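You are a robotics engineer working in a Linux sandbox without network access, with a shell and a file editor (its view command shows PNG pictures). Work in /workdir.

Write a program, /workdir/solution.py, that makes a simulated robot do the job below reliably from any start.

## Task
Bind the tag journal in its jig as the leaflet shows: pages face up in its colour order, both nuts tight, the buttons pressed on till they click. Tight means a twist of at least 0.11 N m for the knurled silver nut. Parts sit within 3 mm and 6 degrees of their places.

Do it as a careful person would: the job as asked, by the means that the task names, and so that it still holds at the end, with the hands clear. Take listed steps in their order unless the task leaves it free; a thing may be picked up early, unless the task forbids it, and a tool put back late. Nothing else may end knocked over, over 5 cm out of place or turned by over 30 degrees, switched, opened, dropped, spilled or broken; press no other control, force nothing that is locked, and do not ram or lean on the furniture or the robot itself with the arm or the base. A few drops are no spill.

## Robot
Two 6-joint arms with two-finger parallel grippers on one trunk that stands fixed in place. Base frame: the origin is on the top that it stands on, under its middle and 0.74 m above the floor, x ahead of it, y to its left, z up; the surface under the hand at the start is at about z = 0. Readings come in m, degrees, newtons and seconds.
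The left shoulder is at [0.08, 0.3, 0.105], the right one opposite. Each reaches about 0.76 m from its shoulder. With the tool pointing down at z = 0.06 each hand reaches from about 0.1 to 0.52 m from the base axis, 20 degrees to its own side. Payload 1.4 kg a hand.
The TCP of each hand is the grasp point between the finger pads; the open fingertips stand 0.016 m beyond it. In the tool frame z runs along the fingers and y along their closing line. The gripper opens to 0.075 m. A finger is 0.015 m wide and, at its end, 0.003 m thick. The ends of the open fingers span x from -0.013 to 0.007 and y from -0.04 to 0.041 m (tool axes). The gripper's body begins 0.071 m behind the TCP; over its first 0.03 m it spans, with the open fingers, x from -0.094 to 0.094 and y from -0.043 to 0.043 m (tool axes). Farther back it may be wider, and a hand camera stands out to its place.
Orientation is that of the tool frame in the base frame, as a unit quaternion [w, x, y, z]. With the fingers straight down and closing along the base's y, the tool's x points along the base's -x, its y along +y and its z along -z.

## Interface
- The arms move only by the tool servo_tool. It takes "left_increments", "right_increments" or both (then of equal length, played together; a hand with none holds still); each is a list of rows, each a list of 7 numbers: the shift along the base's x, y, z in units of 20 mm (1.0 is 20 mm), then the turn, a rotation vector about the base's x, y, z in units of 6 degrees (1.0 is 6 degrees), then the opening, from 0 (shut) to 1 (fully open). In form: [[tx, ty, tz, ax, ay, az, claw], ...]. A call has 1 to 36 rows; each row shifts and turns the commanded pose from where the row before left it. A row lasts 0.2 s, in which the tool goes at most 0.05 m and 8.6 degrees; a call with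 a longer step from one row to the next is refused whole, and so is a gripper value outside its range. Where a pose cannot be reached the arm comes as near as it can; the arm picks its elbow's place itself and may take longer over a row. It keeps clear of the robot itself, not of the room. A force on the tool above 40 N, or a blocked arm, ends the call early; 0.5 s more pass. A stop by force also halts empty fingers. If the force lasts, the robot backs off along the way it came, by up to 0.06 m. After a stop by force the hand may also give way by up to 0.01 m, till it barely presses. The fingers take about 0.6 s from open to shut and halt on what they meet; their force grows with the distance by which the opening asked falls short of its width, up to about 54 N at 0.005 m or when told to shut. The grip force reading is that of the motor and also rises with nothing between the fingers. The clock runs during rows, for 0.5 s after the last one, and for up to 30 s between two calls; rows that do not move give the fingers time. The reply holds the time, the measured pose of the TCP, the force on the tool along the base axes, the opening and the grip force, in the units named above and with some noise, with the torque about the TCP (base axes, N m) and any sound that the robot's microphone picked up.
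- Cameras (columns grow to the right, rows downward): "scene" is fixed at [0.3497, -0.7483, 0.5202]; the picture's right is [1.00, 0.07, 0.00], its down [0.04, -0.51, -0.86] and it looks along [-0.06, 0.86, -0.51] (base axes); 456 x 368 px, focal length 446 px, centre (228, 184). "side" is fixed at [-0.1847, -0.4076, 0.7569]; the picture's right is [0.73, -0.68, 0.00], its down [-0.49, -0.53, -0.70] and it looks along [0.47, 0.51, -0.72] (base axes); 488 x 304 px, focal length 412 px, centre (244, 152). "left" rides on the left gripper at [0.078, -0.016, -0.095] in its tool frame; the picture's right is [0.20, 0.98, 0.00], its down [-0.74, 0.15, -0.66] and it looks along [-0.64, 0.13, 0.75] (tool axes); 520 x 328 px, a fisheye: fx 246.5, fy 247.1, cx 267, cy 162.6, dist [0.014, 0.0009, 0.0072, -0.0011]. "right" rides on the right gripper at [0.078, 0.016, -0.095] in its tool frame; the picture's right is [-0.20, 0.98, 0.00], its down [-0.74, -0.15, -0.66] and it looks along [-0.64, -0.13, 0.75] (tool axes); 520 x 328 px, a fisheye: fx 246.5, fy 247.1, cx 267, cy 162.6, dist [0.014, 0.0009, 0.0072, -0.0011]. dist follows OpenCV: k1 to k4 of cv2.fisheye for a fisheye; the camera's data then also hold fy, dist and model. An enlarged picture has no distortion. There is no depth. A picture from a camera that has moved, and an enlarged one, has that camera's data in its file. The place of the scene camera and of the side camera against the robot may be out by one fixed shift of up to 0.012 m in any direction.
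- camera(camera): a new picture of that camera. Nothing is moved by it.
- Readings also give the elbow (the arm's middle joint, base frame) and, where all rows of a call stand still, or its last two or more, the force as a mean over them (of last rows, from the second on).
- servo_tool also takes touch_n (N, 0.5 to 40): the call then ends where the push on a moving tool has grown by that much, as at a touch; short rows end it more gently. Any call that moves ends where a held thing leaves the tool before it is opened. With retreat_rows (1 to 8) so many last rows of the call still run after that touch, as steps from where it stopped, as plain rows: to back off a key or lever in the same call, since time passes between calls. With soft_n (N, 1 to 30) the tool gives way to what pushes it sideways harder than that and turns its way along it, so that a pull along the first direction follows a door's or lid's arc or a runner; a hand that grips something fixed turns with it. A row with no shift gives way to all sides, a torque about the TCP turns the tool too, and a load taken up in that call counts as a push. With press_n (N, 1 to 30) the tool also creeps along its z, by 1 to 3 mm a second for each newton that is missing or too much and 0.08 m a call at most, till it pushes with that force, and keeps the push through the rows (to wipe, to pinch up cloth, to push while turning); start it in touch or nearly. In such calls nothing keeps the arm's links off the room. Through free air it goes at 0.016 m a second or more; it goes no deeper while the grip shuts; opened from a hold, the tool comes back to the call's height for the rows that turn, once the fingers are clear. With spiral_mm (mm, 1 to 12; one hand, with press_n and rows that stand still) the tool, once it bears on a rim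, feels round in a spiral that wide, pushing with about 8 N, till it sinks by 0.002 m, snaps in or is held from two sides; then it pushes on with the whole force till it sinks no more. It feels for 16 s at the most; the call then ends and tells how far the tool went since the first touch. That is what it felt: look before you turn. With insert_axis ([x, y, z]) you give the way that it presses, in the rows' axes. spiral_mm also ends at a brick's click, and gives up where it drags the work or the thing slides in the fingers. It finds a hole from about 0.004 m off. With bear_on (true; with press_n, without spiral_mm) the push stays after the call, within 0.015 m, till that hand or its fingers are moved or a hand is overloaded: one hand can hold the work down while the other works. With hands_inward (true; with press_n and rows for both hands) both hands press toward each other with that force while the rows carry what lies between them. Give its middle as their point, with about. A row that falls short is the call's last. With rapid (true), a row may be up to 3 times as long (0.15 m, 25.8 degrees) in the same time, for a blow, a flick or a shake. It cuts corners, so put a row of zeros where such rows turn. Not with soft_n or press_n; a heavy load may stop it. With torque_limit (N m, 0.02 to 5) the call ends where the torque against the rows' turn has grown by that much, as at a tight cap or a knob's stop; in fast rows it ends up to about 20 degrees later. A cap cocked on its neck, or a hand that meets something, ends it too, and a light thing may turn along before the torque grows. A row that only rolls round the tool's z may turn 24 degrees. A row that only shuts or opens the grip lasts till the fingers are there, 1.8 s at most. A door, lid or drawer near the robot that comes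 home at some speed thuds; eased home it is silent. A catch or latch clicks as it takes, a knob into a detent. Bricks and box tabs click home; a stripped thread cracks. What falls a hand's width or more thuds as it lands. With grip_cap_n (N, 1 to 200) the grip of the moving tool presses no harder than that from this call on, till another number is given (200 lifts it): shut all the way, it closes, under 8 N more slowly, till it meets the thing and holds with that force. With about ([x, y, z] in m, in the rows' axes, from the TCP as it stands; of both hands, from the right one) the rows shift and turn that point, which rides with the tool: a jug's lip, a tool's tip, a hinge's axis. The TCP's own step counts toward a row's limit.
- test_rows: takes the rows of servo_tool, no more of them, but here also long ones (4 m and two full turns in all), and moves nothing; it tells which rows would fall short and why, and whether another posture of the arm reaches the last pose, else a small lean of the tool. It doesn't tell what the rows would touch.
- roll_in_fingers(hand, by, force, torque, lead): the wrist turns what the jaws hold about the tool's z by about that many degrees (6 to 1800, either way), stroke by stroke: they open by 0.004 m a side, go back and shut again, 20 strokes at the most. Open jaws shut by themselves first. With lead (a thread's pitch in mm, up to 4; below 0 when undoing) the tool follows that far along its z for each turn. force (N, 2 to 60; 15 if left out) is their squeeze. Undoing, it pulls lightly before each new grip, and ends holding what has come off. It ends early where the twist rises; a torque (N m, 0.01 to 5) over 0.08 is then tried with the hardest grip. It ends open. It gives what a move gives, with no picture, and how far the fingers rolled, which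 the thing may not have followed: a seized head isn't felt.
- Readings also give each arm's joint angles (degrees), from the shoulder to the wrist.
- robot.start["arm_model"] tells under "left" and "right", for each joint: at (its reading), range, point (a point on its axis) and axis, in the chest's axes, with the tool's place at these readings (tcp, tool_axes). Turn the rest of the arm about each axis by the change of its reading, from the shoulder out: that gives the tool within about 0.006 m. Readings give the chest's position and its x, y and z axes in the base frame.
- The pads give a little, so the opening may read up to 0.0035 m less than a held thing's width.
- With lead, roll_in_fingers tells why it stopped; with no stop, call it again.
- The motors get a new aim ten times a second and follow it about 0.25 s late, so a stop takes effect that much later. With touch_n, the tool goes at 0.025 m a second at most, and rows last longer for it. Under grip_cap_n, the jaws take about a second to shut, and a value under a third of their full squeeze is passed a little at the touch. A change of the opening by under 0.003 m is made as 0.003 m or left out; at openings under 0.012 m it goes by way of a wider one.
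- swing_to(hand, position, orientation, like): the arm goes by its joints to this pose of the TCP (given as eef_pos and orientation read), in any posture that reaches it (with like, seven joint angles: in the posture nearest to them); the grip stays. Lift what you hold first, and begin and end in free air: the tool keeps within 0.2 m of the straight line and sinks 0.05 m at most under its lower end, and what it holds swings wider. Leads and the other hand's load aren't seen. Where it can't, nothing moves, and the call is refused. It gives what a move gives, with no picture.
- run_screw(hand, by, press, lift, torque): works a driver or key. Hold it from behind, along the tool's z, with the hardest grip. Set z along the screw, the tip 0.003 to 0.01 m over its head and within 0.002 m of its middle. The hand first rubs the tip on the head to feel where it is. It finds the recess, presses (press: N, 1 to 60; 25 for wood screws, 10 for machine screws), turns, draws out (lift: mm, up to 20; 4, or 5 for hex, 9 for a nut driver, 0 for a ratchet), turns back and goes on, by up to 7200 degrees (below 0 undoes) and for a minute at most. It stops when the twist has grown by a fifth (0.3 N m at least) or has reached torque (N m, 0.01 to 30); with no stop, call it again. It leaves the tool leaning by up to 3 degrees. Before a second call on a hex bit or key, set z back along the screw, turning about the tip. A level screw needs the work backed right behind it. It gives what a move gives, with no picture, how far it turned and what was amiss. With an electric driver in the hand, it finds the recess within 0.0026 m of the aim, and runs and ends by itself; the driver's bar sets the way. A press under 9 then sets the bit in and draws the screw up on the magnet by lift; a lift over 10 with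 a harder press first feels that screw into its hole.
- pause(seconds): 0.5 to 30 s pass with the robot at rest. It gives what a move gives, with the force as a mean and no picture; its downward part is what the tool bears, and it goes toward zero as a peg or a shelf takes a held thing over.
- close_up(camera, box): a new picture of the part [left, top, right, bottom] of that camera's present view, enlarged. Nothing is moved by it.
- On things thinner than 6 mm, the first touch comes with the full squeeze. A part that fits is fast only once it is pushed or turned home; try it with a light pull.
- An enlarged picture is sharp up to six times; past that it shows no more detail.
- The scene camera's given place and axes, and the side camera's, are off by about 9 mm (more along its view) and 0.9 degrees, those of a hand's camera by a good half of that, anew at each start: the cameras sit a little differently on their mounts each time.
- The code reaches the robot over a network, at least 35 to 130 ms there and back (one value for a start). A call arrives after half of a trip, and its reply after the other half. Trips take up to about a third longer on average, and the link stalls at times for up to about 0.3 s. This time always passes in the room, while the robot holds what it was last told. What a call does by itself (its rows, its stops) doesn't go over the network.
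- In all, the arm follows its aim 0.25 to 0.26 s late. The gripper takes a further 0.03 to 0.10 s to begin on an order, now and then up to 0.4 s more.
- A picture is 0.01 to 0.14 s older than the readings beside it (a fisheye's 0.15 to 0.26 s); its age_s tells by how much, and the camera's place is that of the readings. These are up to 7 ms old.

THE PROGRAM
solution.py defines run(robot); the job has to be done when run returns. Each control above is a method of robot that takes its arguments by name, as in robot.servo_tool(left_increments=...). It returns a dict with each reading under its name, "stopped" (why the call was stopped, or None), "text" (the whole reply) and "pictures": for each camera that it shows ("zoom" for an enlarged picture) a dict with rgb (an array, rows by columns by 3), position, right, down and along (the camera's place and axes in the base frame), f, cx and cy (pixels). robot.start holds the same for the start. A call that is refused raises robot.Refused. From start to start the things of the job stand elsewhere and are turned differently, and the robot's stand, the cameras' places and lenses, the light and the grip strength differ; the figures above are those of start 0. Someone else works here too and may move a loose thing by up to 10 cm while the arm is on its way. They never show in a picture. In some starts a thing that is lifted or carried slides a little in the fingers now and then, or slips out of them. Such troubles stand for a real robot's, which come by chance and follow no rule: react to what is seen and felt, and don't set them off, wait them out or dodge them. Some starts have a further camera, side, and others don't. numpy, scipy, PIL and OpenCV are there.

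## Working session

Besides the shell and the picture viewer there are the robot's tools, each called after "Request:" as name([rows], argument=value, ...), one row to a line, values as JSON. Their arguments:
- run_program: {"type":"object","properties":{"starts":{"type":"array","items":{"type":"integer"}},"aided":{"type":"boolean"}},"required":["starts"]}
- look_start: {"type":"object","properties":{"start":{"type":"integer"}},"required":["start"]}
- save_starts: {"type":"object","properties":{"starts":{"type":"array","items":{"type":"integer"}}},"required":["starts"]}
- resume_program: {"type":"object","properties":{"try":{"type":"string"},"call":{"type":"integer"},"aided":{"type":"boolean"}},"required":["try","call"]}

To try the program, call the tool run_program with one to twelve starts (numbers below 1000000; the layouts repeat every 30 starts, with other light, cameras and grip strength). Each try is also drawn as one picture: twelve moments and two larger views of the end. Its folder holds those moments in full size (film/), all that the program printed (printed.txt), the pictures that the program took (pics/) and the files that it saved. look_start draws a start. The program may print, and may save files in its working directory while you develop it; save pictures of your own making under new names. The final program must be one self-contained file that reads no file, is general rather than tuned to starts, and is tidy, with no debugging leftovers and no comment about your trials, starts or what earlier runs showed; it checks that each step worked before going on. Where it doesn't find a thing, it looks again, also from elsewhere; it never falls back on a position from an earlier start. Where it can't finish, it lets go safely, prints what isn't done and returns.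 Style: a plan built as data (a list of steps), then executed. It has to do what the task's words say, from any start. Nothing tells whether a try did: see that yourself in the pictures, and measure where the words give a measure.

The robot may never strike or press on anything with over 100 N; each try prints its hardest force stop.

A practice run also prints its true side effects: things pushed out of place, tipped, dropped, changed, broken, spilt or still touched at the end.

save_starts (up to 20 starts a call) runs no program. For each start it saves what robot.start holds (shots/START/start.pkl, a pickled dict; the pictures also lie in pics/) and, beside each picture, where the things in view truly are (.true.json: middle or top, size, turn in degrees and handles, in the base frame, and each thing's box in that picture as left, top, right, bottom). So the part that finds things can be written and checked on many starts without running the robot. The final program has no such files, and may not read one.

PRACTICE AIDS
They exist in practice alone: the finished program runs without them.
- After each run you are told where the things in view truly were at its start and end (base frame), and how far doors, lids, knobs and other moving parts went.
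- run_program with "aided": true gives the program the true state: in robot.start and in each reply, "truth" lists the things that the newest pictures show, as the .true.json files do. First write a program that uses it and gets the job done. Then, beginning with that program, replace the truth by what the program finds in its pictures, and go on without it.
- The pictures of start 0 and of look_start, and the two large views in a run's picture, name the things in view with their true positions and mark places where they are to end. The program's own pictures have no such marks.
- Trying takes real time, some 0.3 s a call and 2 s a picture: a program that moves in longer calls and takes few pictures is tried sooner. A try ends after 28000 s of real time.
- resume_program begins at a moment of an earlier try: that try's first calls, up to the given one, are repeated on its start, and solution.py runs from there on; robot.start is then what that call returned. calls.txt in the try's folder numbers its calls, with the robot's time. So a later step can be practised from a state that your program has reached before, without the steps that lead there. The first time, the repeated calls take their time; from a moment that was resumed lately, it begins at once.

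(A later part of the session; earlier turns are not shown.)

```bash
cd /workdir && cat src/e_arm.py src/g_reach.py
```

```text
# ---------------------------------------------------------------- one arm

FULL_OPENING, HARDEST_GRIP = 75 * MM, 200
FINGERTIPS, PAD = np.array([(-4.8, 0, 16), (7, 0, 16)]) * MM, np.array([1, 0, 13.5]) * MM
CLEAR_HEIGHT = 82 * MM                          # of the lowest point of a hand and its load, on the way
ROW_UNITS = np.array([20 * MM] * 3 + [6 * DEG] * 3)
WRIST_FRICTION = 0.06                           # N m
FAST, SLOW, CREEP = 28 * MM, 6 * MM, 1 * MM     # way per row


def line(a, b, spacing, turning=8.4 * DEG):
    """Evenly spaced poses after a, up to b."""
    step = between(a, b)
    count = int(np.ceil(max(np.linalg.norm(step[:3]) / spacing, np.linalg.norm(step[3:]) / turning, 1)))
    return [nudged(a, step * k / count) for k in range(1, count + 1)]


class Arm:
    """One arm with its gripper and camera. Goals are true poses of the tool."""

    def __init__(self, robot, side, belief):
        self.robot, self.side, self.sense = robot, side, 1 if side == "left" else -1
        self.chain = Chain(robot.start["arm_model"][side], np.array(robot.start["chest position"]))
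        self.body, self.balls = body_shape(self.sense), hand_balls(self.sense)
        self.lens = Picture(robot.start["pictures"][side])
        self.reply, self.clicks = robot.start, 0
        self.claw, self.span, self.held = 1.0, 0.0, None
        self.aim, self.drift = self._reported(), np.zeros(6)
        self.geometry = Geometry(self.chain, belief, self.aim, self.lens.read)

    # -------- sensing

    def reading(self, name):
        return self.reply[f"{self.side}_{name}"]

    def _reported(self):
        return pose(self.reading("eef_pos"), Rotation.from_quat(np.roll(self.reading("orientation"), -1)).as_matrix())

    @property
    def tool(self):
        return self.geometry.tool

    @property
    def thrust(self):
        """The upward force on the tool."""
        return self.reply.get(f"{self.side}_mean force", self.reading("force"))[2]

    @property
    def twist(self):
        """The torque against a clockwise turn of the tool."""
        return self.reading("moment")[2] - WRIST_FRICTION

    def grips(self, thing):
        """Whether the fingers have closed squarely on the thing."""
        return -4.5 * MM < self.span - thing.kind.width < 3 * MM

    @property
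    def lost_hold(self):
        return self.held and (self.reading("opening") < 0.55 * self.span or "left the tool" in self.reply["text"])

    def _ask(self, control, **arguments):
        try:
            reply = control(**arguments)
        except self.robot.Refused as refusal:
            raise Trouble(f"the robot refused: {refusal}") from refusal
        self.clicks += any(sound in str(reply.get("heard")) for sound in ("snap", "click"))
        return reply

    def picture(self, box=None):
        """A new picture from the hand's camera, or of a box in its view."""
        if box:
            picture = Picture(self._ask(self.robot.close_up, camera=self.side, box=box)["pictures"]["zoom"])
        else:
            picture = Picture(self._ask(self.robot.camera, camera=self.side)["pictures"][self.side])
        self.geometry.follow(picture.read @ inverse(self.geometry.drawn_mount))
        self.drift = between(self._reported(), self.geometry.read)
        return picture

    # -------- reach

    def _room(self, read):
        """About how far the hand is from the robot's body."""
        return (self.body.distance(apply(read, self.balls[:, :3])) - self.balls[:, 3]).min()

    def _leeway(self, read):
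        """How far the arm is from its joints' ends and from the robot's body; a millimetre counts as a degree."""
        return min(self.chain.slack(read), (self._room(read) / MM + 6) * DEG)

    def clears_body(self, goal):
        """Whether the robot lets the hand go to the goal and a little beyond; it is asked where that is in doubt."""
        if self._room(goal) > 40 * MM:
            return True
        way = self._way(raised(goal, 50 * MM))
        end = self.geometry.reading_for(goal)
        round_it = [shifted(end, axis * 6 * MM) for axis in (EZ, EX, EY, -EX, -EY, -EZ)]
        rows = self._rows(way[::-1][::1 + len(way) // 8][::-1] + round_it)
        return "robot's body" not in self._ask(self.robot.test_rows, **rows)["text"]

    def slack(self, goal):
        rough = self._leeway(goal)
        return self._leeway(self.geometry.reading_for(goal, rounds=1)) if -10 * DEG < rough < 40 * DEG else rough

    def easy_heading(self, place):
        """The heading with which the hand's roll is in the middle of its range at that place."""
        x, y, _ = self.chain.points[0] - place
        return np.arctan2(y, x)

    def _eased(self, read):
        """The pose, rolled and leant as little as is needed to keep within the arm's leeway."""
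        read = self.chain.unrolled(read, 2.5 * DEG)
        axis = unit(np.cross(EZ, read[:3, 3] - self.chain.points[0]))
        leant = (nudged(read, np.r_[0, 0, 0, axis * angle * DEG]) for angle in sorted(range(-50, 51, 2), key=abs))
        return next((T for T in leant if self._leeway(T) > 2 * DEG), read)

    def lowest(self, T):
        """The height of the lowest point of the fingers and of what they hold, with the tool at T."""
        load = [apply(self.held.local, self.held.shape.corners)] if self.held else []
        return apply(T, np.vstack([FINGERTIPS] + load))[:, 2].min()

    def above(self, T, height):
        return raised(T, max(0.0, height - self.lowest(T)))

    # -------- moving

    def _rows(self, path):
        steps = (between(a, b) / ROW_UNITS for a, b in zip([self.aim] + path, path))
        return {f"{self.side}_increments": [step.tolist() + [self.claw] for step in steps]}

    def _servo(self, path, **options):
        """Commands these poses, one a row. Tells whether nothing ended that early."""
        for first in range(0, len(path), 36):
            part = path[first:first + 36]
            self.reply = self._ask(self.robot.servo_tool, **self._rows(part), **options)
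            self.geometry.follow(nudged(self._reported(), self.drift))
            cut_short = bool(self.reply["stopped"]) or "out of reach" in self.reply["text"]
            self.aim = self.geometry.read if cut_short else part[-1]
            if self.lost_hold:
                raise Trouble(f"the {self.held.name} slipped out of the fingers")
            if cut_short:
                return False
        return True

    def follow(self, goals, speed=SLOW, **options):
        """Goes through the goals, whatever it touches, and comes to rest. It leans to those that are too far."""
        path = [self.aim]
        for read in map(self.geometry.reading_for, goals):
            reachable = self.chain.slack(read) > -1 * DEG
            path += line(path[-1], read if reachable else self._eased(read), speed)
        return self._servo(path[1:] + path[-1:] * 2, **options)

    def _allow_for_lag(self):
        """Half of what the arm stays off its command in free air is made up for in the next move."""
        self.aim = nudged(self.aim, between(self.aim, self.geometry.read) / 2)

    def glide(self, *goals, speed=SLOW):
        """Goes through the goals in free air."""
        self.follow(goals, speed)
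        self._allow_for_lag()

    def push(self, over, step):
        """Goes or presses down by a short step, steering back over that pose."""
        way = 0.6 * between(self.tool, over)
        way[2] = -step
        path = line(self.aim, nudged(self.aim, way), CREEP)
        self._servo(path + path[-1:] * 2)

    def progress(self, stroke):
        """The number of the stroke's pose that is turned most nearly like the tool."""
        return int(np.argmin([np.linalg.norm(between(T, self.tool)[3:]) for T in stroke]))

    def wind(self, stroke, resistance):
        """Turns through a stroke and yields the twists felt: in one go while it runs free, else bit by bit."""
        here, free = 0, False
        while here < len(stroke) - 1:
            if free:
                finished = self.follow(stroke[here + 1:], torque_limit=resistance)
                here, free = len(stroke) if finished else max(here, self.progress(stroke)), False
            else:
                self.follow(stroke[here + 1:here + 4])
                here, free = here + 3, self.twist < 0.7 * resistance
            yield self.twist

    def _way(self, goal):
        """The path up, across above everything, and down to the goal or the nearest lean that reaches it."""
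        up, over = (self.geometry.reading_for(self.above(T, CLEAR_HEIGHT)) for T in (self.tool, goal))
        start, finish = (self.chain.joints_for(self._eased(T)) for T in (up, over))
        across = [self.above(self.chain.forward(joints)[0], min(self.lowest(up), self.lowest(over)))
                  for joints in np.linspace(start, finish, 2 + int(np.abs(finish - start).max() / (6 * DEG)))]
        end, path = self.geometry.reading_for(goal), [self.aim]
        for T in line(self.aim, up, FAST / 2) + across + [over] + line(over, end, FAST / 2) + [end] * 2:
            path += line(path[-1], self._eased(T), FAST)
        return path[1:]

    def travel(self, goal):
        for allowed in (6, 9, 14):
            if self._servo(self._way(goal)) and within(self.aim, self.geometry.read, allowed * MM, 0.7 * allowed * DEG):
                self._allow_for_lag()
                return
            self._servo([self.aim] * 3)
            self.aim = self.geometry.read
        raise Trouble(f"the {self.side} arm did not get where it was to go")

    def open(self, width=FULL_OPENING):
        claw = float(min(width / FULL_OPENING, 1.0))
        if claw != self.claw:
            self.claw = claw
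            self._servo([self.aim] * 3)

    def grip(self, force):
        self.claw = 0.0
        self._servo([self.aim] * 5, grip_cap_n=force)
        self.span = self.reading("opening")


# ---------------------------------------------------------------- choosing arm and grasp

# start: the tool's pose on the thing where it lies; rest: where it goes for a while if not to its seat
Route = namedtuple("Route", "cost arm start opening rest", defaults=[None] * 4)
NO_ROUTE = Route(np.inf)
DETOUR_COST, MISHAP_COST = 45, 20
GRASP_DEPTHS = {PAGE: 3, SPACER: 2.5, COVER: 1.5, BAR: 0}      # mm below the plate; the top ones leave less room
HEADINGS = np.arange(0, 360, 15) * DEG
LEANS = np.array(sorted(range(-48, 49, 8), key=abs)) * DEG


def symmetries(kind):
    """The moves that leave a part looking as it did."""
    count = kind.shape.symmetry or 24
    turns = [flat_pose(0, 0, 0, 2 * np.pi * k / count) for k in range(count)]
    return turns + [T @ swung(kind.shape.middle, EY * np.pi) for T in turns if kind is NUT]


def grasps(thing, T, fitting):
    """(cost, the tool's pose in the thing's frame) for the ways to hold a thing at T squarely.

    For fitting, a plate is best held at its holes; elsewhere it tips in the fingers as it meets the posts.
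    """
    found = []
    for lean in np.arange(-50, 51, 5) * DEG if thing.round else np.arange(-20, 36, 5) * DEG:
        if thing.round:
            pad = thing.shape.middle + EZ * min(abs(lean) / (30 * DEG), 1) * 2 * MM
            found.append((0, pose(pad, hand_down(np.arctan2(T[2, 1], T[2, 0]), lean)) @ pose(-PAD)))
            continue
        on_stand = abs(T[2, 3] - STAND_TOP) < 2 * MM
        below = (GRASP_DEPTHS[thing.kind] + 3 * abs(lean) if on_stand else 1 + abs(lean)) * MM
        for heading, offset in itertools.product((0, np.pi), (0,) if thing.small else (0, 12, 25, 50)):
            rotation = hand_down(heading, lean)
            x, z = -offset * MM - rotation[0] @ PAD, -below - (FINGERTIPS @ rotation[2]).min()
            found.append((offset * (8 if fitting else 0.5) + 5 * (heading == 0), pose((x, 0, z), rotation)))
    return found


def slant(T):
    """The angle, in degrees, between the tool and straight down."""
    return np.arccos(np.clip(-T[2, 2], -1, 1)) / DEG


def tilt(kind, axis):
    """The angle, in degrees, by which a part with that axis is from lying right."""
    return np.arccos(np.clip(abs(axis[2]) if kind in REVERSIBLE else axis[2], -1, 1)) / DEG


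def tilt_cost(kind, axis):
    """Of letting a small part go like that: it falls flat, or comes to stand on its rim, or lies face down."""
    return np.interp(tilt(kind, axis), (0, 35, 50, 75, 90, 105, 125), (0, 70, 220, 190, 160, 190, 400))


def skew(thing, closing):
    """The angle, in degrees, by which fingers that close along that line are from lying flat on a small part."""
    shares = np.abs(closing @ thing.pose[:3, :3])
    return np.arccos(min(1, max(shares.max(), np.hypot(*shares[:2]) * thing.round))) / DEG


@lru_cache
def hand_points(*openings):
    """Points on the hand with each of the openings (mm), and the room that is wanted round each point."""
    shapes = [fingers_shape(opening * MM) for opening in openings]
    points = np.vstack([shape.samples[::2, :3] for shape in shapes] + [shape.corners for shape in shapes]
                       + [np.array(block((50, 100), (-45, 0, 45), [-71])) * MM])
    return points, 3 * MM + 0.25 * (16 * MM - points[:, 2])


def clearance(points, solids):
    return np.min([shape.distance(apply(inverse(T), points)) for shape, T in solids], axis=0)


class Planner:
    """Weighs the ways to pick a thing up and set it down, by reach, lean and room for the hand."""

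    def __init__(self, bench):
        self.bench, self.mishaps = bench, []

    def _obstacles(self, subject):
        jig = self.bench.jig
        return ([(LEAFLET, jig.pose), (POSTS, jig.pose)] + self.bench.stands
                + [(thing.shape, thing.pose) for thing in self.bench.things if thing is not subject])

    def _cost(self, arm, T, thing, width, spare, lift):
        """Of having the hand round the thing at T, and that much higher. Infinite where it cannot be."""
        steepest, least_slack = (50, 2.5) if thing.holder else (42, 6)
        if slant(T) > steepest or (slack := min(arm.slack(T), arm.slack(raised(T, lift))) / DEG) < least_slack:
            return np.inf
        points, room = hand_points(round(width / MM), round((width + spare) / MM))
        solids = self._obstacles(thing) + [(TABLE, np.eye(4)), (BOARD, self.bench.jig.pose)]
        crowding = (1 - clearance(apply(raised(T, 4 * MM), points), solids) / room).clip(0).max()
        strain = 0.5 * max(0, 25 - slack) + max(0, 10 - slack)
        return slant(T) + strain + 80 * crowding ** 2 if crowding < 1.1 else np.inf

    # -------- setting down

    def placing(self, arm, thing, grasp, seat, lift):
        """The cost and the thing's pose for the easiest way to bring it to the seat with that grasp."""
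        best = np.inf, None
        for symmetry in symmetries(thing.kind):
            cost = self._cost(arm, seat @ symmetry @ grasp, thing, thing.kind.width, 10 * MM, lift)
            if cost < best[0]:
                best = cost, seat @ symmetry
        return best

    def letting_go(self, arm, rest):
        """The pose at which the arm best lets its load go on a rest, or None. A small part may lie anyhow."""
        thing, best = arm.held, (np.inf, None)
        grasp = inverse(thing.local)
        if not thing.small:
            return self.placing(arm, thing, grasp, rest, 30 * MM)[1]
        for lean, heading in itertools.product(LEANS, HEADINGS):
            T = pose(rest[:3, 3], hand_down(heading, lean) @ thing.local[:3, :3]) @ pose(-thing.shape.middle)
            T = raised(T, rest[2, 3] - arm.lowest(T @ grasp))
            cost = tilt_cost(thing.kind, T[:3, 2]) + 20 * abs(T[:3, 1] @ rest[:3, 0]) * (not thing.round)
            if cost + abs(lean) / DEG < best[0]:
                cost += self._cost(arm, T @ grasp, thing, arm.span, 10 * MM, 30 * MM)
                best = min(best, (cost, T), key=lambda entry: entry[0])
        return best[1]

    def _free_places(self, thing):
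        """Poses in which the thing lies clear of all else, wholly on the board or off it; the best first."""
        jig, solids, found = self.bench.jig, self._obstacles(thing), []
        spots, yaws = ([0], [0]) if thing.small else ([-15, -54, -92], [0, 20, -20])
        for x, y, yaw in itertools.product(np.arange(0.13, 0.44, 0.02), np.arange(-0.24, 0.25, 0.03), yaws):
            T = pose((x, y, 0), turn(EZ * yaw * DEG) @ jig.pose[:3, :3])
            middles = apply(T, np.outer(spots, EX) * MM)
            around = np.array([(*point, 0) for middle in middles for point in ring(*middle[:2], 30 * MM, 12)])
            on_board = clearance(around, [(BOARD, jig.pose)]) < 0
            if on_board.all() == on_board.any() and self.bench.arms[0].body.distance(middles).min() > 80 * MM:
                level = BOARD_TOP if on_board.all() else TABLE_TOP
                room = min(clearance(middles + EZ * (level + 2 * MM), solids).min() - thing.kind.width / 2, 32 * MM)
                found += [(np.hypot(x - 0.25, y) - 10 * room, raised(T, level))] * bool(room > 10 * MM)
        return [T for _, T in sorted(found, key=lambda entry: entry[0])]

    def rests(self, thing):
        """Poses at which the thing can be set down for a while, the best for both arms first."""
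        if thing.small:
            return self._free_places(thing)[:6]
        others = [other for other in self.bench.things if other is not thing]
        vacant = [T for shape, T in self.bench.stands if shape.symmetry == 1
                  and all(other.gap(apply(T, thing.kind.face)).min() > 15 * MM for other in others)]
        return sorted(vacant, key=lambda T: np.linalg.norm(T[:2, 3])) + self._free_places(thing)[:30]

    # -------- picking up

    def _bettered(self, best, known, arm, thing, starts, width):
        """The best route so far, or a better one that begins with the tool at one of the starts."""
        for (narrow, spare), start in itertools.product(((0, 18 * MM), (8, 8 * MM)), starts):
            if known + narrow + slant(start) < best.cost - 0.5:
                cost = known + narrow + self._cost(arm, start, thing, width, spare, 30 * MM)
                cost += sum(price for mishap, price in self.mishaps if within(start, mishap, 15 * MM, 14 * DEG))
                best = min(best, Route(cost, arm, start, width + spare), key=lambda route: route.cost)
        return best

    def _route(self, thing, T, seat, lift, fitting=True):
        """The easiest way for one arm to bring the thing from the pose T to the seat."""
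        best = NO_ROUTE
        for extra, grasp in sorted(grasps(thing, T, fitting), key=lambda entry: entry[0] + 2 * slant(entry[1])):
            starts = [T @ symmetry @ grasp for symmetry in symmetries(thing.kind)]
            for arm in self.bench.arms:
                if extra + min(map(slant, starts)) + 1.5 * slant(grasp) < best.cost:
                    known = extra + 1.5 * self.placing(arm, thing, grasp, seat, lift)[0]
                    best = self._bettered(best, known, arm, thing, starts, thing.kind.width)
        return best

    def _rough_route(self, thing):
        """The easiest way to take a small part anyhow, so that it can be laid down as flat as may be."""
        best, (x, y, _) = NO_ROUTE, thing.pose[:3, 2 if thing.round else 1]
        for lean, heading in itertools.product(LEANS, HEADINGS + np.arctan2(y, x)):
            start = pose(thing.middle, hand_down(heading, lean)) @ pose(-PAD)
            width, axis = np.ptp(thing.corners @ start[:3, 1]), thing.pose[:3, 2] @ start[:3, :3]
            known = 1.5 * skew(thing, start[:3, 1])
            known += min(abs(last) / DEG + tilt_cost(thing.kind, hand_down(0, last) @ axis) for last in LEANS)
            for arm in self.bench.arms if 8 * MM < width < 60 * MM else []:
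                best = self._bettered(best, known, arm, thing, [start], width)
        return best

    def _easiest(self, thing, seat, lift):
        direct = self._route(thing, thing.pose, seat, lift)
        rests = self.rests(thing) if direct.cost > DETOUR_COST else []
        rested = tilt(thing.kind, thing.pose[:3, 2]) < 20 and any(within(T, thing.pose, 20 * MM, np.inf) for T in rests)
        if not rests or rested and direct.cost < 3 * DETOUR_COST:
            return direct
        rough = thing.small and self._rough_route(thing)
        for rest in rests:
            first = rough or self._route(thing, thing.pose, rest, 30 * MM, fitting=False)
            if DETOUR_COST + first.cost < direct.cost:
                if DETOUR_COST + first.cost + self._route(thing, rest, seat, lift).cost < direct.cost:
                    return first._replace(rest=rest)
        return direct

    def way(self, thing, seat, lift):
        """The route that the thing takes next, with the other arm out of its way."""
        for _ in range(30):
            route = self._easiest(thing, seat, lift)
            if not route.arm:
                break
            self.bench.make_way_for(route.arm)
            if route.arm.clears_body(route.start):
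                return route
            self.mishaps.append((route.start, np.inf))
        self.bench.doubt(lambda other: thing.gap(other.corners).min() < 15 * MM)
        raise Trouble(f"no arm can bring the {thing.name} from where it lies")
```

```bash
cd /workdir && cat src/h_job.py
```

```text
# ---------------------------------------------------------------- the job

PLATE_GRIP = 25                 # N
FLEX = 0.22 * MM                # by which the tool reads too low for each newton that it presses with
FIRMEST_PRESS = 34              # N, on a button
SNUG, TIGHT = 0.11, 0.17        # N m, on a nut
POST_SIDES = {"first": POST_Y * MM, "second": -POST_Y * MM}
AIMS = np.array([(0, 0, 0), (0, 0, 0), (1, 0, 0), (-1, 0, 0), (0, 1, 0), (0, -1, 0),
                 (1, 1, 0), (-1, -1, 0), (1, -1, 0), (-1, 1, 0)]) * 1.2 * MM
YAWS = np.array([0, 0, 0] + [0, 0.8, -0.8, 0.4, -0.4, 1.5, -1.5] * 4) * DEG


class Binder:
    """Carries out the steps of the plan. Each step raises Trouble unless it is seen or felt to have worked."""

    def __init__(self, robot):
        self.bench = Bench(robot)
        self.scout, self.planner = Scout(self.bench), Planner(self.bench)
        self.posts, self.stud = Thing("posts", POSTS), Thing("stud", STUD)
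        self.pile, self.nuts = 0.0, {}

    # -------- fetching

    def _take(self, thing, route):
        """Picks the thing up. False if, from close by, it is not what or where the route was made for."""
        bench, arm, planned, name = self.bench, route.arm, thing.pose, thing.name

        def goal(height):
            if thing.round:
                return shifted(route.start, thing.middle - apply(planned, thing.shape.middle) + EZ * height)
            return raised(thing.pose @ inverse(planned) @ route.start, height)

        def still_there():
            if not bench.check(arm, thing):
                bench.forget(thing)
                return False
            tilted = thing.pose[:3, 2] @ planned[:3, 2] < np.cos(8 * DEG)
            return thing.name == name and within(goal(0), route.start, 6 * MM, 8 * DEG) and not tilted

        arm.travel(goal(55 * MM))
        arm.open(route.opening)
        bench.look(arm)
        if not still_there():
            return False
        arm.glide(goal(np.ptp(thing.corners[:, 2]) + 8 * MM))
        if not still_there():
            return False
        arm.glide(goal(2 * MM), speed=2 * CREEP)
        if not still_there():
            return False
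        arm.glide(goal(0), speed=CREEP)
        before = arm.tool
        if not within(before, goal(0), 6 * MM, 6 * DEG):
            raise Trouble(f"the hand did not get to the {thing.name}")
        arm.grip(HARDEST_GRIP if thing.round else PLATE_GRIP)
        exact = route.rest is None or not thing.small
        if arm.span < 5 * MM or exact and not arm.grips(thing):
            raise Trouble(f"the fingers did not close on the {thing.name}")
        bench.hand_over(thing, arm)
        dragged = np.abs((inverse(before) @ arm.tool)[:3, 3])
        bench.unsettle(thing, spread(np.array([0.5, 1.5, 0.4]) * MM + dragged, 0.7 * DEG))
        arm.glide(raised(arm.tool, 28 * MM))
        if not bench.check(arm, thing) and exact:
            raise Trouble(f"the {thing.name} does not sit in the fingers as it should")
        return True

    def _release(self, arm):
        self.bench.hand_over(arm.held, None)
        arm.open(arm.span + 11 * MM)
        arm.glide(raised(arm.tool, 25 * MM))

    def _put_down(self, arm, rests):
        thing = arm.held
        T = next((T for rest in rests if (T := self.planner.letting_go(arm, rest)) is not None), None)
        if T is None:
            raise Trouble(f"there is nowhere to put the {thing.name} down")
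        goal = T @ inverse(thing.local)
        floor = arm.lowest(goal) + 0.5 * MM
        arm.travel(raised(goal, 20 * MM))
        self.bench.check(arm, thing)
        arm.glide(raised(goal, floor + 5 * MM - arm.lowest(goal)))
        arm.glide(raised(goal, floor - arm.lowest(goal)), speed=CREEP)
        self._release(arm)
        if tilt(thing.kind, thing.pose[:3, 2]) < 55:
            thing.local = nudged(thing.local, np.r_[0, 0, 0, righting(thing.pose[:3, 2])])
        if thing.pose[2, 2] < 0 and thing.kind in REVERSIBLE:
            thing.local = thing.local @ swung(thing.shape.middle, EY * np.pi)
        self.bench.unsettle(thing, MOVED[1])
        if not self.bench.check(arm, thing):
            self.bench.forget(thing)

    def _fetch(self, name, seat, lift):
        """Returns an arm that holds a part of that name and can bring it to the seat from that much higher."""
        for _ in range(8):
            thing = self.scout.find(name)
            route = self.planner.way(thing, seat, lift)
            try:
                if not self._take(thing, route):
                    continue
            except Trouble:
                self.planner.mishaps.append((route.start, MISHAP_COST))
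                raise
            if route.rest is None:
                return route.arm
            self._put_down(route.arm, [route.rest] + self.planner.rests(thing))
        raise Trouble(f"the {name} could not be taken")

    # -------- setting a part on posts or on a stud

    def _sight(self, arm, pins, thing):
        """Measures the jig, the pins and the thing that goes on them in one picture."""
        bench, jig = self.bench, self.bench.jig
        if pins is self.posts:
            scene = apply(jig.pose, np.array(block((-20, 23), (-42, 42), (0, POST_HEIGHT))) * MM)
        else:
            scene = apply(pins.pose, np.array(block((-20, 20), (-28, 28), [0])) * MM)
        near_end = thing.corners[thing.shape.corners[:, 0] > -20 * MM]
        picture = bench.zoom(arm, np.vstack([scene, near_end, apply(thing.pose, -8 * MM * EX)]))
        if thing.fitted:
            bench.observe(arm, picture, thing, [spread(np.array([0.15, 0.15, 0.3]) * MM, 0.2 * DEG)])
        elif not bench.observe(arm, picture, thing, MOVED) and not bench.check(arm, thing):
            raise Trouble(f"the {thing.name} has shifted in the fingers")
        if pins is self.posts:
            bench.observe(arm, picture, jig, share=0.05)
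        else:
            bench.observe(arm, picture, bench.named("red cover")[0])
        bench.observe(arm, picture, pins, share=0.12 if pins is self.posts else 0.6)

    def _sinks(self, arm, goal):
        """Lowers the part past the pins' tips, where it is at the goal, and tells whether it went on."""
        idle = arm.thrust
        for _ in range(7):
            arm.push(goal, 2.5 * MM)
            force = arm.thrust - idle
            if goal[2, 3] - arm.tool[2, 3] - FLEX * max(force, 0) > 3.5 * MM:
                return np.linalg.norm(between(goal, arm.tool)[:2]) < 4 * MM
            if force > 9:
                break
        return False

    def _slip_on(self, arm, pins, seat, tips):
        """Starts the held part on the pins. Seat and the tips' height are in the pins' frame.

        Returns the part's pose on its seat, turned as suits the arm.
        """
        thing, rise = arm.held, tips - seat[2, 3]
        T = self.planner.placing(arm, thing, inverse(thing.local), pins.pose @ seat, rise + 10 * MM)[1]
        if T is None:
            raise Trouble(f"the {thing.name} sits awkwardly in the fingers")
        seat, clicks = inverse(pins.pose) @ T, arm.clicks

        def goal(height, shift=0.0):
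            return shifted(pins.pose @ raised(seat, rise + height) @ inverse(thing.local), shift)

        if thing.round:
            aside = -unit(goal(0)[:3, 0] * (1, 1, 0)) * thing.kind.width * 0.7
        else:
            aside = -pins.pose[:3, 0] * (30 if goal(0)[:3, 0] @ pins.pose[:3, 0] > 0 else 50) * MM
        arm.travel(goal(14 * MM, aside))
        for aim in AIMS:
            self._sight(arm, pins, thing)
            for height in (9, 5, 3):
                arm.glide(goal(height * MM, aim), speed=SLOW if height == 9 else CREEP)
                self._sight(arm, pins, thing)
            if self._sinks(arm, goal(0, aim)) or arm.clicks > clicks:
                return seat
            arm.glide(goal(10 * MM, aim), goal(12 * MM, aside))
            self.bench.unsettle(pins, spread(np.array([0.4, 0.4, 0]) * MM, np.array([0, 0, 0.4]) * DEG))
        raise Trouble(f"the {thing.name} does not go on")

    def _lower(self, arm, seat):
        """Takes a plate down the posts to just above its seat.

        Where it catches on the step at the foot of their thread, it is lifted a little and tried again.
        """
        def goal(height, yaw=0.0, shift=0.0):
            return shifted(seat @ flat_pose(0, 0, height - self.pile, yaw) @ inverse(arm.held.local), shift)

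        for yaw, next_yaw, aim in zip(YAWS, YAWS[1:], itertools.cycle(0.6 * AIMS)):
            arm.follow([goal((THREAD_FOOT - 5.5) * MM, yaw, aim)], 2 * SLOW)
            if arm.tool[2, 3] < goal(max((THREAD_FOOT - 2) * MM, self.pile + 2 * MM))[2, 3]:
                break
            arm.glide(goal((THREAD_FOOT + 5) * MM, next_yaw))
        else:
            raise Trouble(f"the {arm.held.name} sticks on the posts")
        arm.follow([arm.above(goal(self.pile + 1.5 * MM, yaw), seat[2, 3] + MM)], 4 * CREEP)

    def _expect_posts(self):
        play = spread(np.array([0.5, 0.5, 0.1]) * MM, np.array([0.1, 0.1, 0.5]) * DEG)
        self.bench.attach(self.posts, self.bench.jig, np.eye(4), play)

    def _confirm(self, arm, thing, pins, seat):
        """Makes sure that a part that has been let go lies on its seat."""
        least, angle = 0.72 if thing.small else 0.55, (12 if thing.round else 4) * DEG
        for again in (False, True):
            if again:
                arm.glide(raised(arm.tool, 25 * MM))
            self.bench.attach(thing, pins, seat, spread(0.8 * MM, 1 * DEG))
            if self.bench.check(arm, thing, least) and within(pins.pose @ seat, thing.pose, 3.5 * MM, angle):
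                return
        self.bench.forget(thing)
        raise Trouble(f"the {thing.name} is not seen in its place")

    # -------- the steps

    def survey(self):
        self.scout.survey()

    def thread(self, name):
        self._expect_posts()
        seat, tips = pose(EZ * self.pile), POST_HEIGHT * MM
        thing = self.scout.find(name)
        if not any(within(self.posts.pose @ seat @ T, thing.pose, 4.5 * MM, 4 * DEG) for T in symmetries(thing.kind)):
            arm = self._fetch(name, raised(self.posts.pose @ seat, 3 * MM), tips - self.pile + 10 * MM)
            thing = arm.held
            seat = raised(self._slip_on(arm, self.posts, raised(seat, 3 * MM), tips), -3 * MM)
            self._lower(arm, self.posts.pose @ seat)
            self._release(arm)
            self._confirm(arm, thing, self.posts, seat)
        self.bench.attach(thing, self.posts, seat, MOVED[0])
        self.pile += thing.kind.height

    def set_nut(self, side):
        self._expect_posts()
        seat = pose((0, POST_SIDES[side], (POST_HEIGHT - 6) * MM))
        arm = self._fetch("nut", self.posts.pose @ seat, 20 * MM)
        nut = arm.held
        self._slip_on(arm, self.posts, seat, POST_HEIGHT * MM)
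        self._release(arm)
        self._confirm(arm, nut, self.posts, seat)
        self.nuts[side] = nut

    def _stroke(self, place):
        """The arm that can roll farthest round a place, and the tool's poses, from there, for a clockwise stroke."""
        strokes = []
        for arm, lean in itertools.product(self.bench.arms, (0, 4, 8, 12)):
            poses = [pose(rotation=hand_down(arm.easy_heading(place) + angle * DEG, lean * DEG)) @ pose(-12 * MM * EZ)
                     for angle in range(104, -105, -8)]
            cost = lean / 4 + np.linalg.norm(place - arm.chain.points[0])
            for reachable, run in itertools.groupby(poses, lambda T: arm.slack(shifted(T, place)) > 7 * DEG):
                if reachable:
                    strokes.append((arm, list(run), cost))
        if not strokes:
            raise Trouble("no arm can turn the nut")
        return max(strokes, key=lambda stroke: len(stroke[1]) - stroke[2])[:2]

    def tighten(self, side, twist):
        """Turns a nut, stroke by stroke, till it has twice been felt to take that twist."""
        nut, opening, felt = self.nuts[side], NUT.width + 13 * MM, 0
        self._expect_posts()
        height = np.clip(nut.middle[2] - NUT.height / 2 - self.posts.pose[2, 3], self.pile - 2 * MM, self.pile + 3 * MM)
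        self.bench.attach(nut, self.posts, pose((0, POST_SIDES[side], height)), spread(np.array([0.2, 0.2, 1]) * MM, DEG))
        arm, stroke = self._stroke(nut.middle)

        def goals(lift=0.0):
            level = self.posts.pose[2, 3] + self.pile
            level += np.clip(nut.middle[2] + 2.5 * MM - level, 6.5 * MM, 10.5 * MM)
            return [shifted(T, (*nut.middle[:2], level + lift)) for T in stroke]

        self.bench.make_way_for(arm)
        arm.travel(goals(22 * MM)[0])
        arm.open(opening)
        self._sight(arm, self.posts, nut)
        arm.glide(goals(3 * MM)[0], speed=3 * CREEP)
        for _ in range(600 // len(stroke)):
            self._sight(arm, self.posts, nut)
            arm.glide(goals()[0], speed=CREEP)
            arm.grip(HARDEST_GRIP)
            if not arm.grips(nut):
                raise Trouble("the fingers did not close on the nut")
            as_gripped = pose(EX * (inverse(goals()[0]) @ arm.tool)[0, 3])
            for reading in arm.wind([T @ as_gripped for T in goals(-MM)], SNUG):
                felt += reading > twist
                if felt == 2:
                    break
            arm.open(opening)
            if felt == 2:
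                arm.glide(raised(arm.tool, 25 * MM))
                return
            self._sight(arm, self.posts, nut)
            way_back = goals(4 * MM)[arm.progress(stroke)::-1]
            arm.glide(way_back[0], *way_back)
        raise Trouble("the nut does not get tight")

    def press_on(self, name):
        bench, cover = self.bench, self.bench.named("red cover")[0]
        bench.unsettle(cover, spread(0.7 * MM, np.array([0.5, 0.5, 1.5]) * DEG))
        bench.attach(self.stud, cover, pose((STUD_X[name] * MM, 0, COVER.height)), spread(np.array([0.5, 0.5, 0.1]) * MM, 0))
        arm = self._fetch(name, self.stud.pose, 20 * MM)
        button, clicks = arm.held, arm.clicks
        seat = self._slip_on(arm, self.stud, np.eye(4), STUD_HEIGHT * MM)
        home = self.stud.pose @ seat @ inverse(button.local)
        for _ in range(16):
            if arm.clicks > clicks or arm.thrust > FIRMEST_PRESS:
                break
            arm.push(home, 2 * MM)
        arm.follow([home], 3 * CREEP)
        if arm.clicks == clicks:
            raise Trouble(f"the {name} did not click")
        self._release(arm)
        bench.attach(button, self.stud, seat, MOVED[0])

    # -------- when something goes wrong

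    def free_hands(self):
        """Puts down what a hand holds, notes what it has lost, and lifts both hands clear."""
        for arm in self.bench.arms:
            if arm.lost_hold:
                self.bench.forget(arm.held)
            if arm.held:
                self._put_down(arm, self.planner.rests(arm.held))
            elif arm.claw == 0:
                arm.open(arm.reading("opening") + 10 * MM)
            arm.travel(arm.above(arm.tool, CLEAR_HEIGHT))

    def withdraw(self):
        self.free_hands()
        for arm in self.bench.arms:
            self.bench.park(arm)
            arm.open()

    def achieves(self, step):
        for attempt in range(7):
            try:
                if attempt:
                    self.free_hands()
                step.action(self, *step.arguments)
                return True
            except Trouble as trouble:
                print(f"{step.title}: {trouble}")
        return False


Step = namedtuple("Step", "title action arguments", defaults=[()])
PAGE_ORDER = ["black", "pink", "cream", "teal", "yellow", "purple"]
LAYERS = [name for colour in PAGE_ORDER for name in (f"{colour} page", "spacer")] + ["red cover", "brass bar"]
PLAN = ([Step("find the parts", Binder.survey)]
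        + [Step(f"thread the {name} on the posts", Binder.thread, [name]) for name in LAYERS]
        + [Step("set on the first nut", Binder.set_nut, ["first"]),
           Step("run the first nut down", Binder.tighten, ["first", SNUG]),
           Step("set on the second nut", Binder.set_nut, ["second"]),
           Step("tighten the second nut", Binder.tighten, ["second", TIGHT]),
           Step("tighten the first nut", Binder.tighten, ["first", TIGHT]),
           Step("make sure of the second nut", Binder.tighten, ["second", TIGHT])]
        + [Step(f"press on the {name}", Binder.press_on, [name]) for name in STUD_X])
LAST_STEP = Step("take the hands away", Binder.withdraw)


def run(robot):
    binder = Binder(robot)
    undone = list(itertools.dropwhile(binder.achieves, PLAN))
    if not binder.achieves(LAST_STEP):
        undone.append(LAST_STEP)
    print("Not done: " + "; ".join(step.title for step in undone) if undone else "The journal is bound.")
```

```bash
cd /workdir && cat runs/034_start198/printed.txt | head -20; ./tr.py 034:198 -g 'page' -w 220 | head -70
```

```text
thread the yellow page on the posts: no yellow page is to be seen
le "solution.py", line 2097, in dev_run
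    try: body(rec)
         ~~~~^^^^^
  File "solution.py", line 1994, in run
    undone = list(itertools.dropwhile(binder.achieves, PLAN))
  File "solution.py", line 2044, in g
    try: r = f(self, *a, **k)
             ~^^^^^^^^^^^^^^^
  File "solution.py", line 1970, in achieves
    step.action(self, *step.arguments)
    ~~~~~~~~~~~^^^^^^^^^^^^^^^^^^^^^^^
  File "solution.py", line 1855, in thread
    thing = self.scout.find(name)
  File "solution.py", line 2092, in _find2
    if DEV['failed'] > 1: raise RuntimeError(f'DEV ABORT {e}')
                          ^^^^^^^^^^^^^^^^^^^^^^^^^^^^^^^^^^^^
RuntimeError: DEV ABORT no yellow page is to be seen

[45] obs l purple page True q87 sh1.00 chi0 [-0.1 0.0 0.1 0.0 0.0 0.0] at [448.6 445.6 17.0] L T[-15,3,0] y-90 t0
[45] identify purple page [449.6 445.6 15.6] [0.87, 0.87] T[-15,3,0] y-90 t0
[46] obs l black page True q89 sh0.66 chi0 [0.0 -0.0 0.0 0.0 0.0 -0.0] at [258.6 448.2 17.0] L T[-15,0,1] y-90 t0
[46] identify black page [258.5 448.4 14.8] [0.89, 0.89] T[-15,0,1] y-90 t0
[47] obs l teal page True q85 sh0.94 chi0 [-0.0 0.0 0.1 0.0 0.1 0.0] at [353.4 446.7 17.0] L T[-14,2,0] y-90 t0
[47] identify teal page [353.9 446.4 14.5] [0.85, 0.85] T[-14,2,0] y-90 t0
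[59] obs r pink page True q99 sh1.00 chi0 [-0.0 -0.0 0.0 -0.0 -0.0 -0.0] at [341.5 -42.3 14.4] T[-3,1,3] y-90 t0
[59] identify pink page [342.0 -41.8 14.3] [0.99, 0.99] T[-3,1,3] y-90 t0
[64] wide r pink page True q88 sh1.00 chi9 [-4.7 7.9 2.8 1.3 -0.2 0.0] at [337.5 -44.7 15.8] T[1,3,2] y-90 t0
[72] wide r pink page True q86 sh1.00 chi2 [-0.5 -0.2 1.5 0.1 -0.7 0.0] at [336.7 -46.2 17.0] L T[2,5,0] y-90 t0
[84] wide r pink page True q83 sh0.86 chi1 [-0.8 0.3 0.7 0.0 0.2 0.0] at [336.7 -46.0 17.0] L T[2,5,0] y-90 t0
[86] wide r pink page True q93 sh0.79 chi1 [0.2 1.1 -0.8 0.0 -0.0 0.1] at [336.7 -45.8 17.0] L T[2,4,0] y-90 t0
[90] wide r pink page True q96 sh0.62 chi0 [-0.1 -0.1 0.2 0.0 -0.0 -0.0] at [336.4 -45.0 17.0] L T[3,3,0] y-90 t0
[102] wide l purple page True q91 sh0.68 chi2 [0.3 1.0 -2.5 -0.0 0.3 0.0] at [438.7 439.6 17.0] L T[-5,9,0] y-90 t0
[102] wide l black page False q79 sh0.67 chi3 [-0.4 -0.3 -0.9 -0.3 -0.0 0.2] at [248.9 443.5 17.0] L T[-5,5,0] y-90 t0
[102] wide l teal page True q95 sh0.94 chi3 [0.0 -0.0 -0.9 -0.3 -0.0 0.2] at [343.6 441.6 17.0] L T[-5,7,0] y-90 t0
[103] obs l cream page True q84 sh1.00 chi0 [-0.0 0.0 0.0 0.0 -0.0 0.0] at [340.8 291.9 17.2] L T[93,7,0] y-90 t0
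[103] identify cream page [340.2 291.7 18.0] [0.85, 0.84] T[93,7,0] y-90 t0
[110] wide l purple page True q92 sh0.93 chi1 [-0.3 0.6 -0.8 -0.2 0.0 -0.1] at [438.5 440.0 17.0] L T[-4,8,0] y-90 t0
[110] wide l black page False q68 sh0.61 chi3 [-0.4 1.0 -0.8 -0.1 0.1 0.0] at [248.7 443.7 17.0] L T[-5,5,1] y-90 t0
[110] wide l teal page True q99 sh0.69 chi2 [-0.2 -0.1 0.2 -0.2 0.0 -0.0] at [343.7 441.9 17.0] L T[-5,7,0] y-90 t0
[112] wide l black page False q79 sh0.81 chi9 [2.2 2.6 -0.2 0.0 -0.0 -0.1] at [249.6 444.4 17.0] L T[-5,4,1] y-90 t0
[112] wide l cream page True q92 sh0.94 chi4 [0.8 1.9 0.7 0.1 0.1 -0.2] at [342.7 293.3 17.1] L T[91,5,0] y-90 t0
[115] wide l cream page True q87 sh0.70 chi3 [0.4 0.9 0.2 0.0 0.0 0.0] at [342.9 294.1 17.2] L T[91,4,0] y-90 t0
[117] wide l pink page True q93 sh1.00 chi0 [-0.2 0.7 0.6 0.0 0.0 -0.1] at [336.2 -45.8 17.0] L T[3,4,0] y-90 t0
[119] wide l black page True q86 sh1.00 chi4 [-0.7 1.0 -1.2 -0.2 -0.0 0.0] at [250.4 445.5 17.0] L T[-6,3,1] y-90 t0
[119] wide l teal page True q91 sh0.68 chi3 [1.9 3.1 -2.1 -0.0 0.0 0.0] at [345.5 443.8 17.0] L T[-7,5,0] y-90 t0
[119] wide l cream page True q88 sh0.94 chi0 [-0.2 0.1 0.2 0.0 -0.0 -0.0] at [343.0 294.2 17.1] L T[91,4,0] y-90 t0
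[125] wide l teal page True q97 sh1.00 chi1 [1.1 -0.3 -1.5 -0.1 -0.0 0.0] at [345.6 443.8 17.0] L T[-7,5,0] y-90 t0
[129] STEP thread the black page on the posts
[129] WAY black page [249.4 392.0 19.4] [-0.0 -0.0 57.0] left cost 31 z [-0.1 -5.0 -56.8] x [-0.0 -1.0] op 74 
[132] wide l black page True q88 sh0.65 chi2 [0.8 0.4 -0.3 -0.1 -0.1 0.0] at [250.6 445.6 16.9] L T[-7,3,1] y-90 t0
[133] obs l black page True q96 sh0.67 chi2 [0.1 -0.2 0.9 -0.2 0.0 0.1] at [250.6 445.6 17.0] L T[-7,3,0] y-90 t0
[135] obs l black page True q96 sh0.68 chi2 [0.8 0.2 0.7 0.0 -0.0 -0.0] at [250.7 445.6 17.1] L T[-7,3,0] y-90 t0
[137] obs l black page True q99 sh0.68 chi1 [0.3 -0.2 0.1 0.1 0.1 -0.0] at [250.8 445.5 17.1] L T[-7,3,0] y-90 t0
[141] obs l black page True q92 sh0.64 chi2 [1.1 -0.6 0.1 0.0 0.1 -1.0] at [1.9 -0.7 11.8] T[-7,3,0] y-91 t0
[143] obs l black page True q80/80/80 sh0.31 chi0/0/0 [0.1 -0.3 0.5 0.5 -0.7 -0.5] at [1.9 -0.7 11.8] T[0,6,1] y-93 t1
[145] obs l black page True q82/83/82 sh0.44 chi0/0/0 [0.0 -0.2 0.1 0.3 0.2 0.0] at [1.8 -0.8 11.2] T[-2,4,0] y-90 t0
[147] obs l black page True q86/86/86 sh0.44 chi0/0/0 [0.0 -0.1 0.1 0.2 0.0 0.0] at [1.8 -0.8 11.2] T[-1,4,1] y-90 t0
[149] obs l black page True q84/85/85 sh0.43 chi0/0/0 [-0.0 0.0 0.0 -0.0 0.1 0.0] at [1.8 -0.8 11.2] T[-2,4,0] y-90 t0
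[153] SINKS black page True from [-0.3 0.1 3.7] to [-0.4 0.2 -6.0]
[158] obs l black page True q95 sh0.55 chi1 [0.5 0.2 0.3 -0.4 0.7 0.2] at [350.4 128.9 12.6] T[-1,5,1] y-90 t0
[158] SEATED black page [0.3 0.2 0.2 -0.4 0.6 0.1]
[158] STATE 158 (2, 'thread the black page on the posts')
[162] wide l cream page True q90 sh0.69 chi2 [-0.8 0.4 1.4 0.0 -0.1 -0.1] at [342.8 294.1 17.2] L T[91,4,0] y-90 t0
[190] STEP thread the pink page on the posts
[190] WAY pink page [335.6 -99.2 19.6] [-0.0 0.1 57.0] left cost 33 z [-0.0 -5.1 -56.8] x [0.0 1.0] op 74 
[193] wide l pink page True q95 sh1.00 chi2 [0.2 0.6 0.7 0.2 -0.1 -0.1] at [336.6 -45.6 17.0] L T[2,4,0] y-90 t0
[194] obs l pink page True q91 sh1.00 chi2 [0.2 0.4 0.7 -0.0 0.2 -0.1] at [336.8 -45.5 17.1] L T[2,4,0] y-90 t0
[196] obs l pink page True q93 sh1.00 chi1 [0.0 -0.2 0.7 -0.1 0.1 -0.0] at [336.8 -45.5 17.2] L T[2,4,0] y-90 t0
[198] obs l pink page True q93 sh1.00 chi1 [-0.2 0.1 -0.2 0.0 0.1 0.0] at [336.8 -45.5 17.1] L T[2,4,0] y-90 t0
[202] obs l pink page True q89 sh0.91 chi2 [-1.1 0.3 -0.1 -0.2 -0.0 0.8] at [2.2 -0.8 14.3] T[1,4,-1] y-89 t0
[204] obs l pink page True q88 sh0.28 chi0 [0.1 -0.2 -0.2 -0.0 0.0 0.0] at [2.2 -0.8 14.4] T[0,4,0] y-90 t0
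[206] obs l pink page True q91 sh0.35 chi0 [0.0 -0.1 -0.2 -0.0 0.0 -0.0] at [2.1 -0.7 14.4] T[-2,4,0] y-90 t0
[208] obs l pink page True q95 sh0.36 chi0 [-0.0 -0.1 -0.1 -0.0 -0.0 0.0] at [2.1 -0.7 14.7] T[-1,4,0] y-90 t0
[210] obs l pink page True q94 sh0.37 chi0 [0.0 -0.1 -0.1 -0.1 0.0 0.0] at [2.0 -0.7 14.7] T[-1,5,1] y-90 t0
[213] SINKS pink page True from [0.2 -0.3 3.5] to [-0.3 -0.5 -4.1]
[218] obs l pink page True q91 sh0.87 chi1 [0.1 0.6 0.7 -0.0 0.1 -0.0] at [350.0 129.7 18.4] T[-1,4,0] y-90 t0
[218] SEATED pink page [0.0 0.4 0.4 -0.1 0.1 -0.0]
[218] STATE 218 (4, 'thread the pink page on the posts')
[221] wide l cream page True q88 sh1.00 chi2 [0.1 -0.3 0.6 0.0 -0.1 -0.0] at [342.3 294.3 17.2] L T[92,4,0] y-90 t0
[246] STEP thread the cream page on the posts
[246] WAY cream page [341.4 240.9 19.7] [-0.0 -0.1 57.0] left cost 14 z [0.0 0.1 -57.0] x [0.0 1.0] op 74 
[249] wide l cream page True q91 sh1.00 chi3 [-0.3 1.1 0.8 0.1 0.0 0.1] at [342.2 294.4 17.2] L T[92,4,0] y-90 t0
[250] obs l cream page True q88/90/87 sh1.00 chi1/0/0 [0.1 0.2 0.5 -0.0 0.1 -0.0] at [342.2 294.4 17.3] L T[92,4,0] y-90 t0
[252] obs l cream page True q90 sh1.00 chi2 [0.1 0.5 -0.2 -0.1 0.1 0.0] at [342.3 294.5 17.2] L T[92,4,0] y-90 t0
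[254] obs l cream page True q90 sh1.00 chi0 [-0.0 0.1 -0.1 -0.1 0.1 -0.0] at [342.3 294.6 17.2] L T[92,4,0] y-90 t0
[258] obs l cream page True q84/72/72 sh0.91 chi1/0/0 [-0.5 -0.8 0.2 0.1 -0.1 0.1] at [0.5 -0.7 12.1] T[91,4,-27] y-90 t0
[260] obs l cream page True q82/78/70 sh0.29 chi1/0/0 [-0.1 -0.1 -0.1 -0.1 0.0 -0.0] at [0.5 -0.8 12.2] T[85,199,-60] y-90 t0
[262] obs l cream page True q87/73/76 sh0.35 chi1/1/0 [0.1 -0.2 -0.3 0.0 -0.1 0.1] at [0.4 -0.7 12.4] T[84,169,-52] y-90 t0
```

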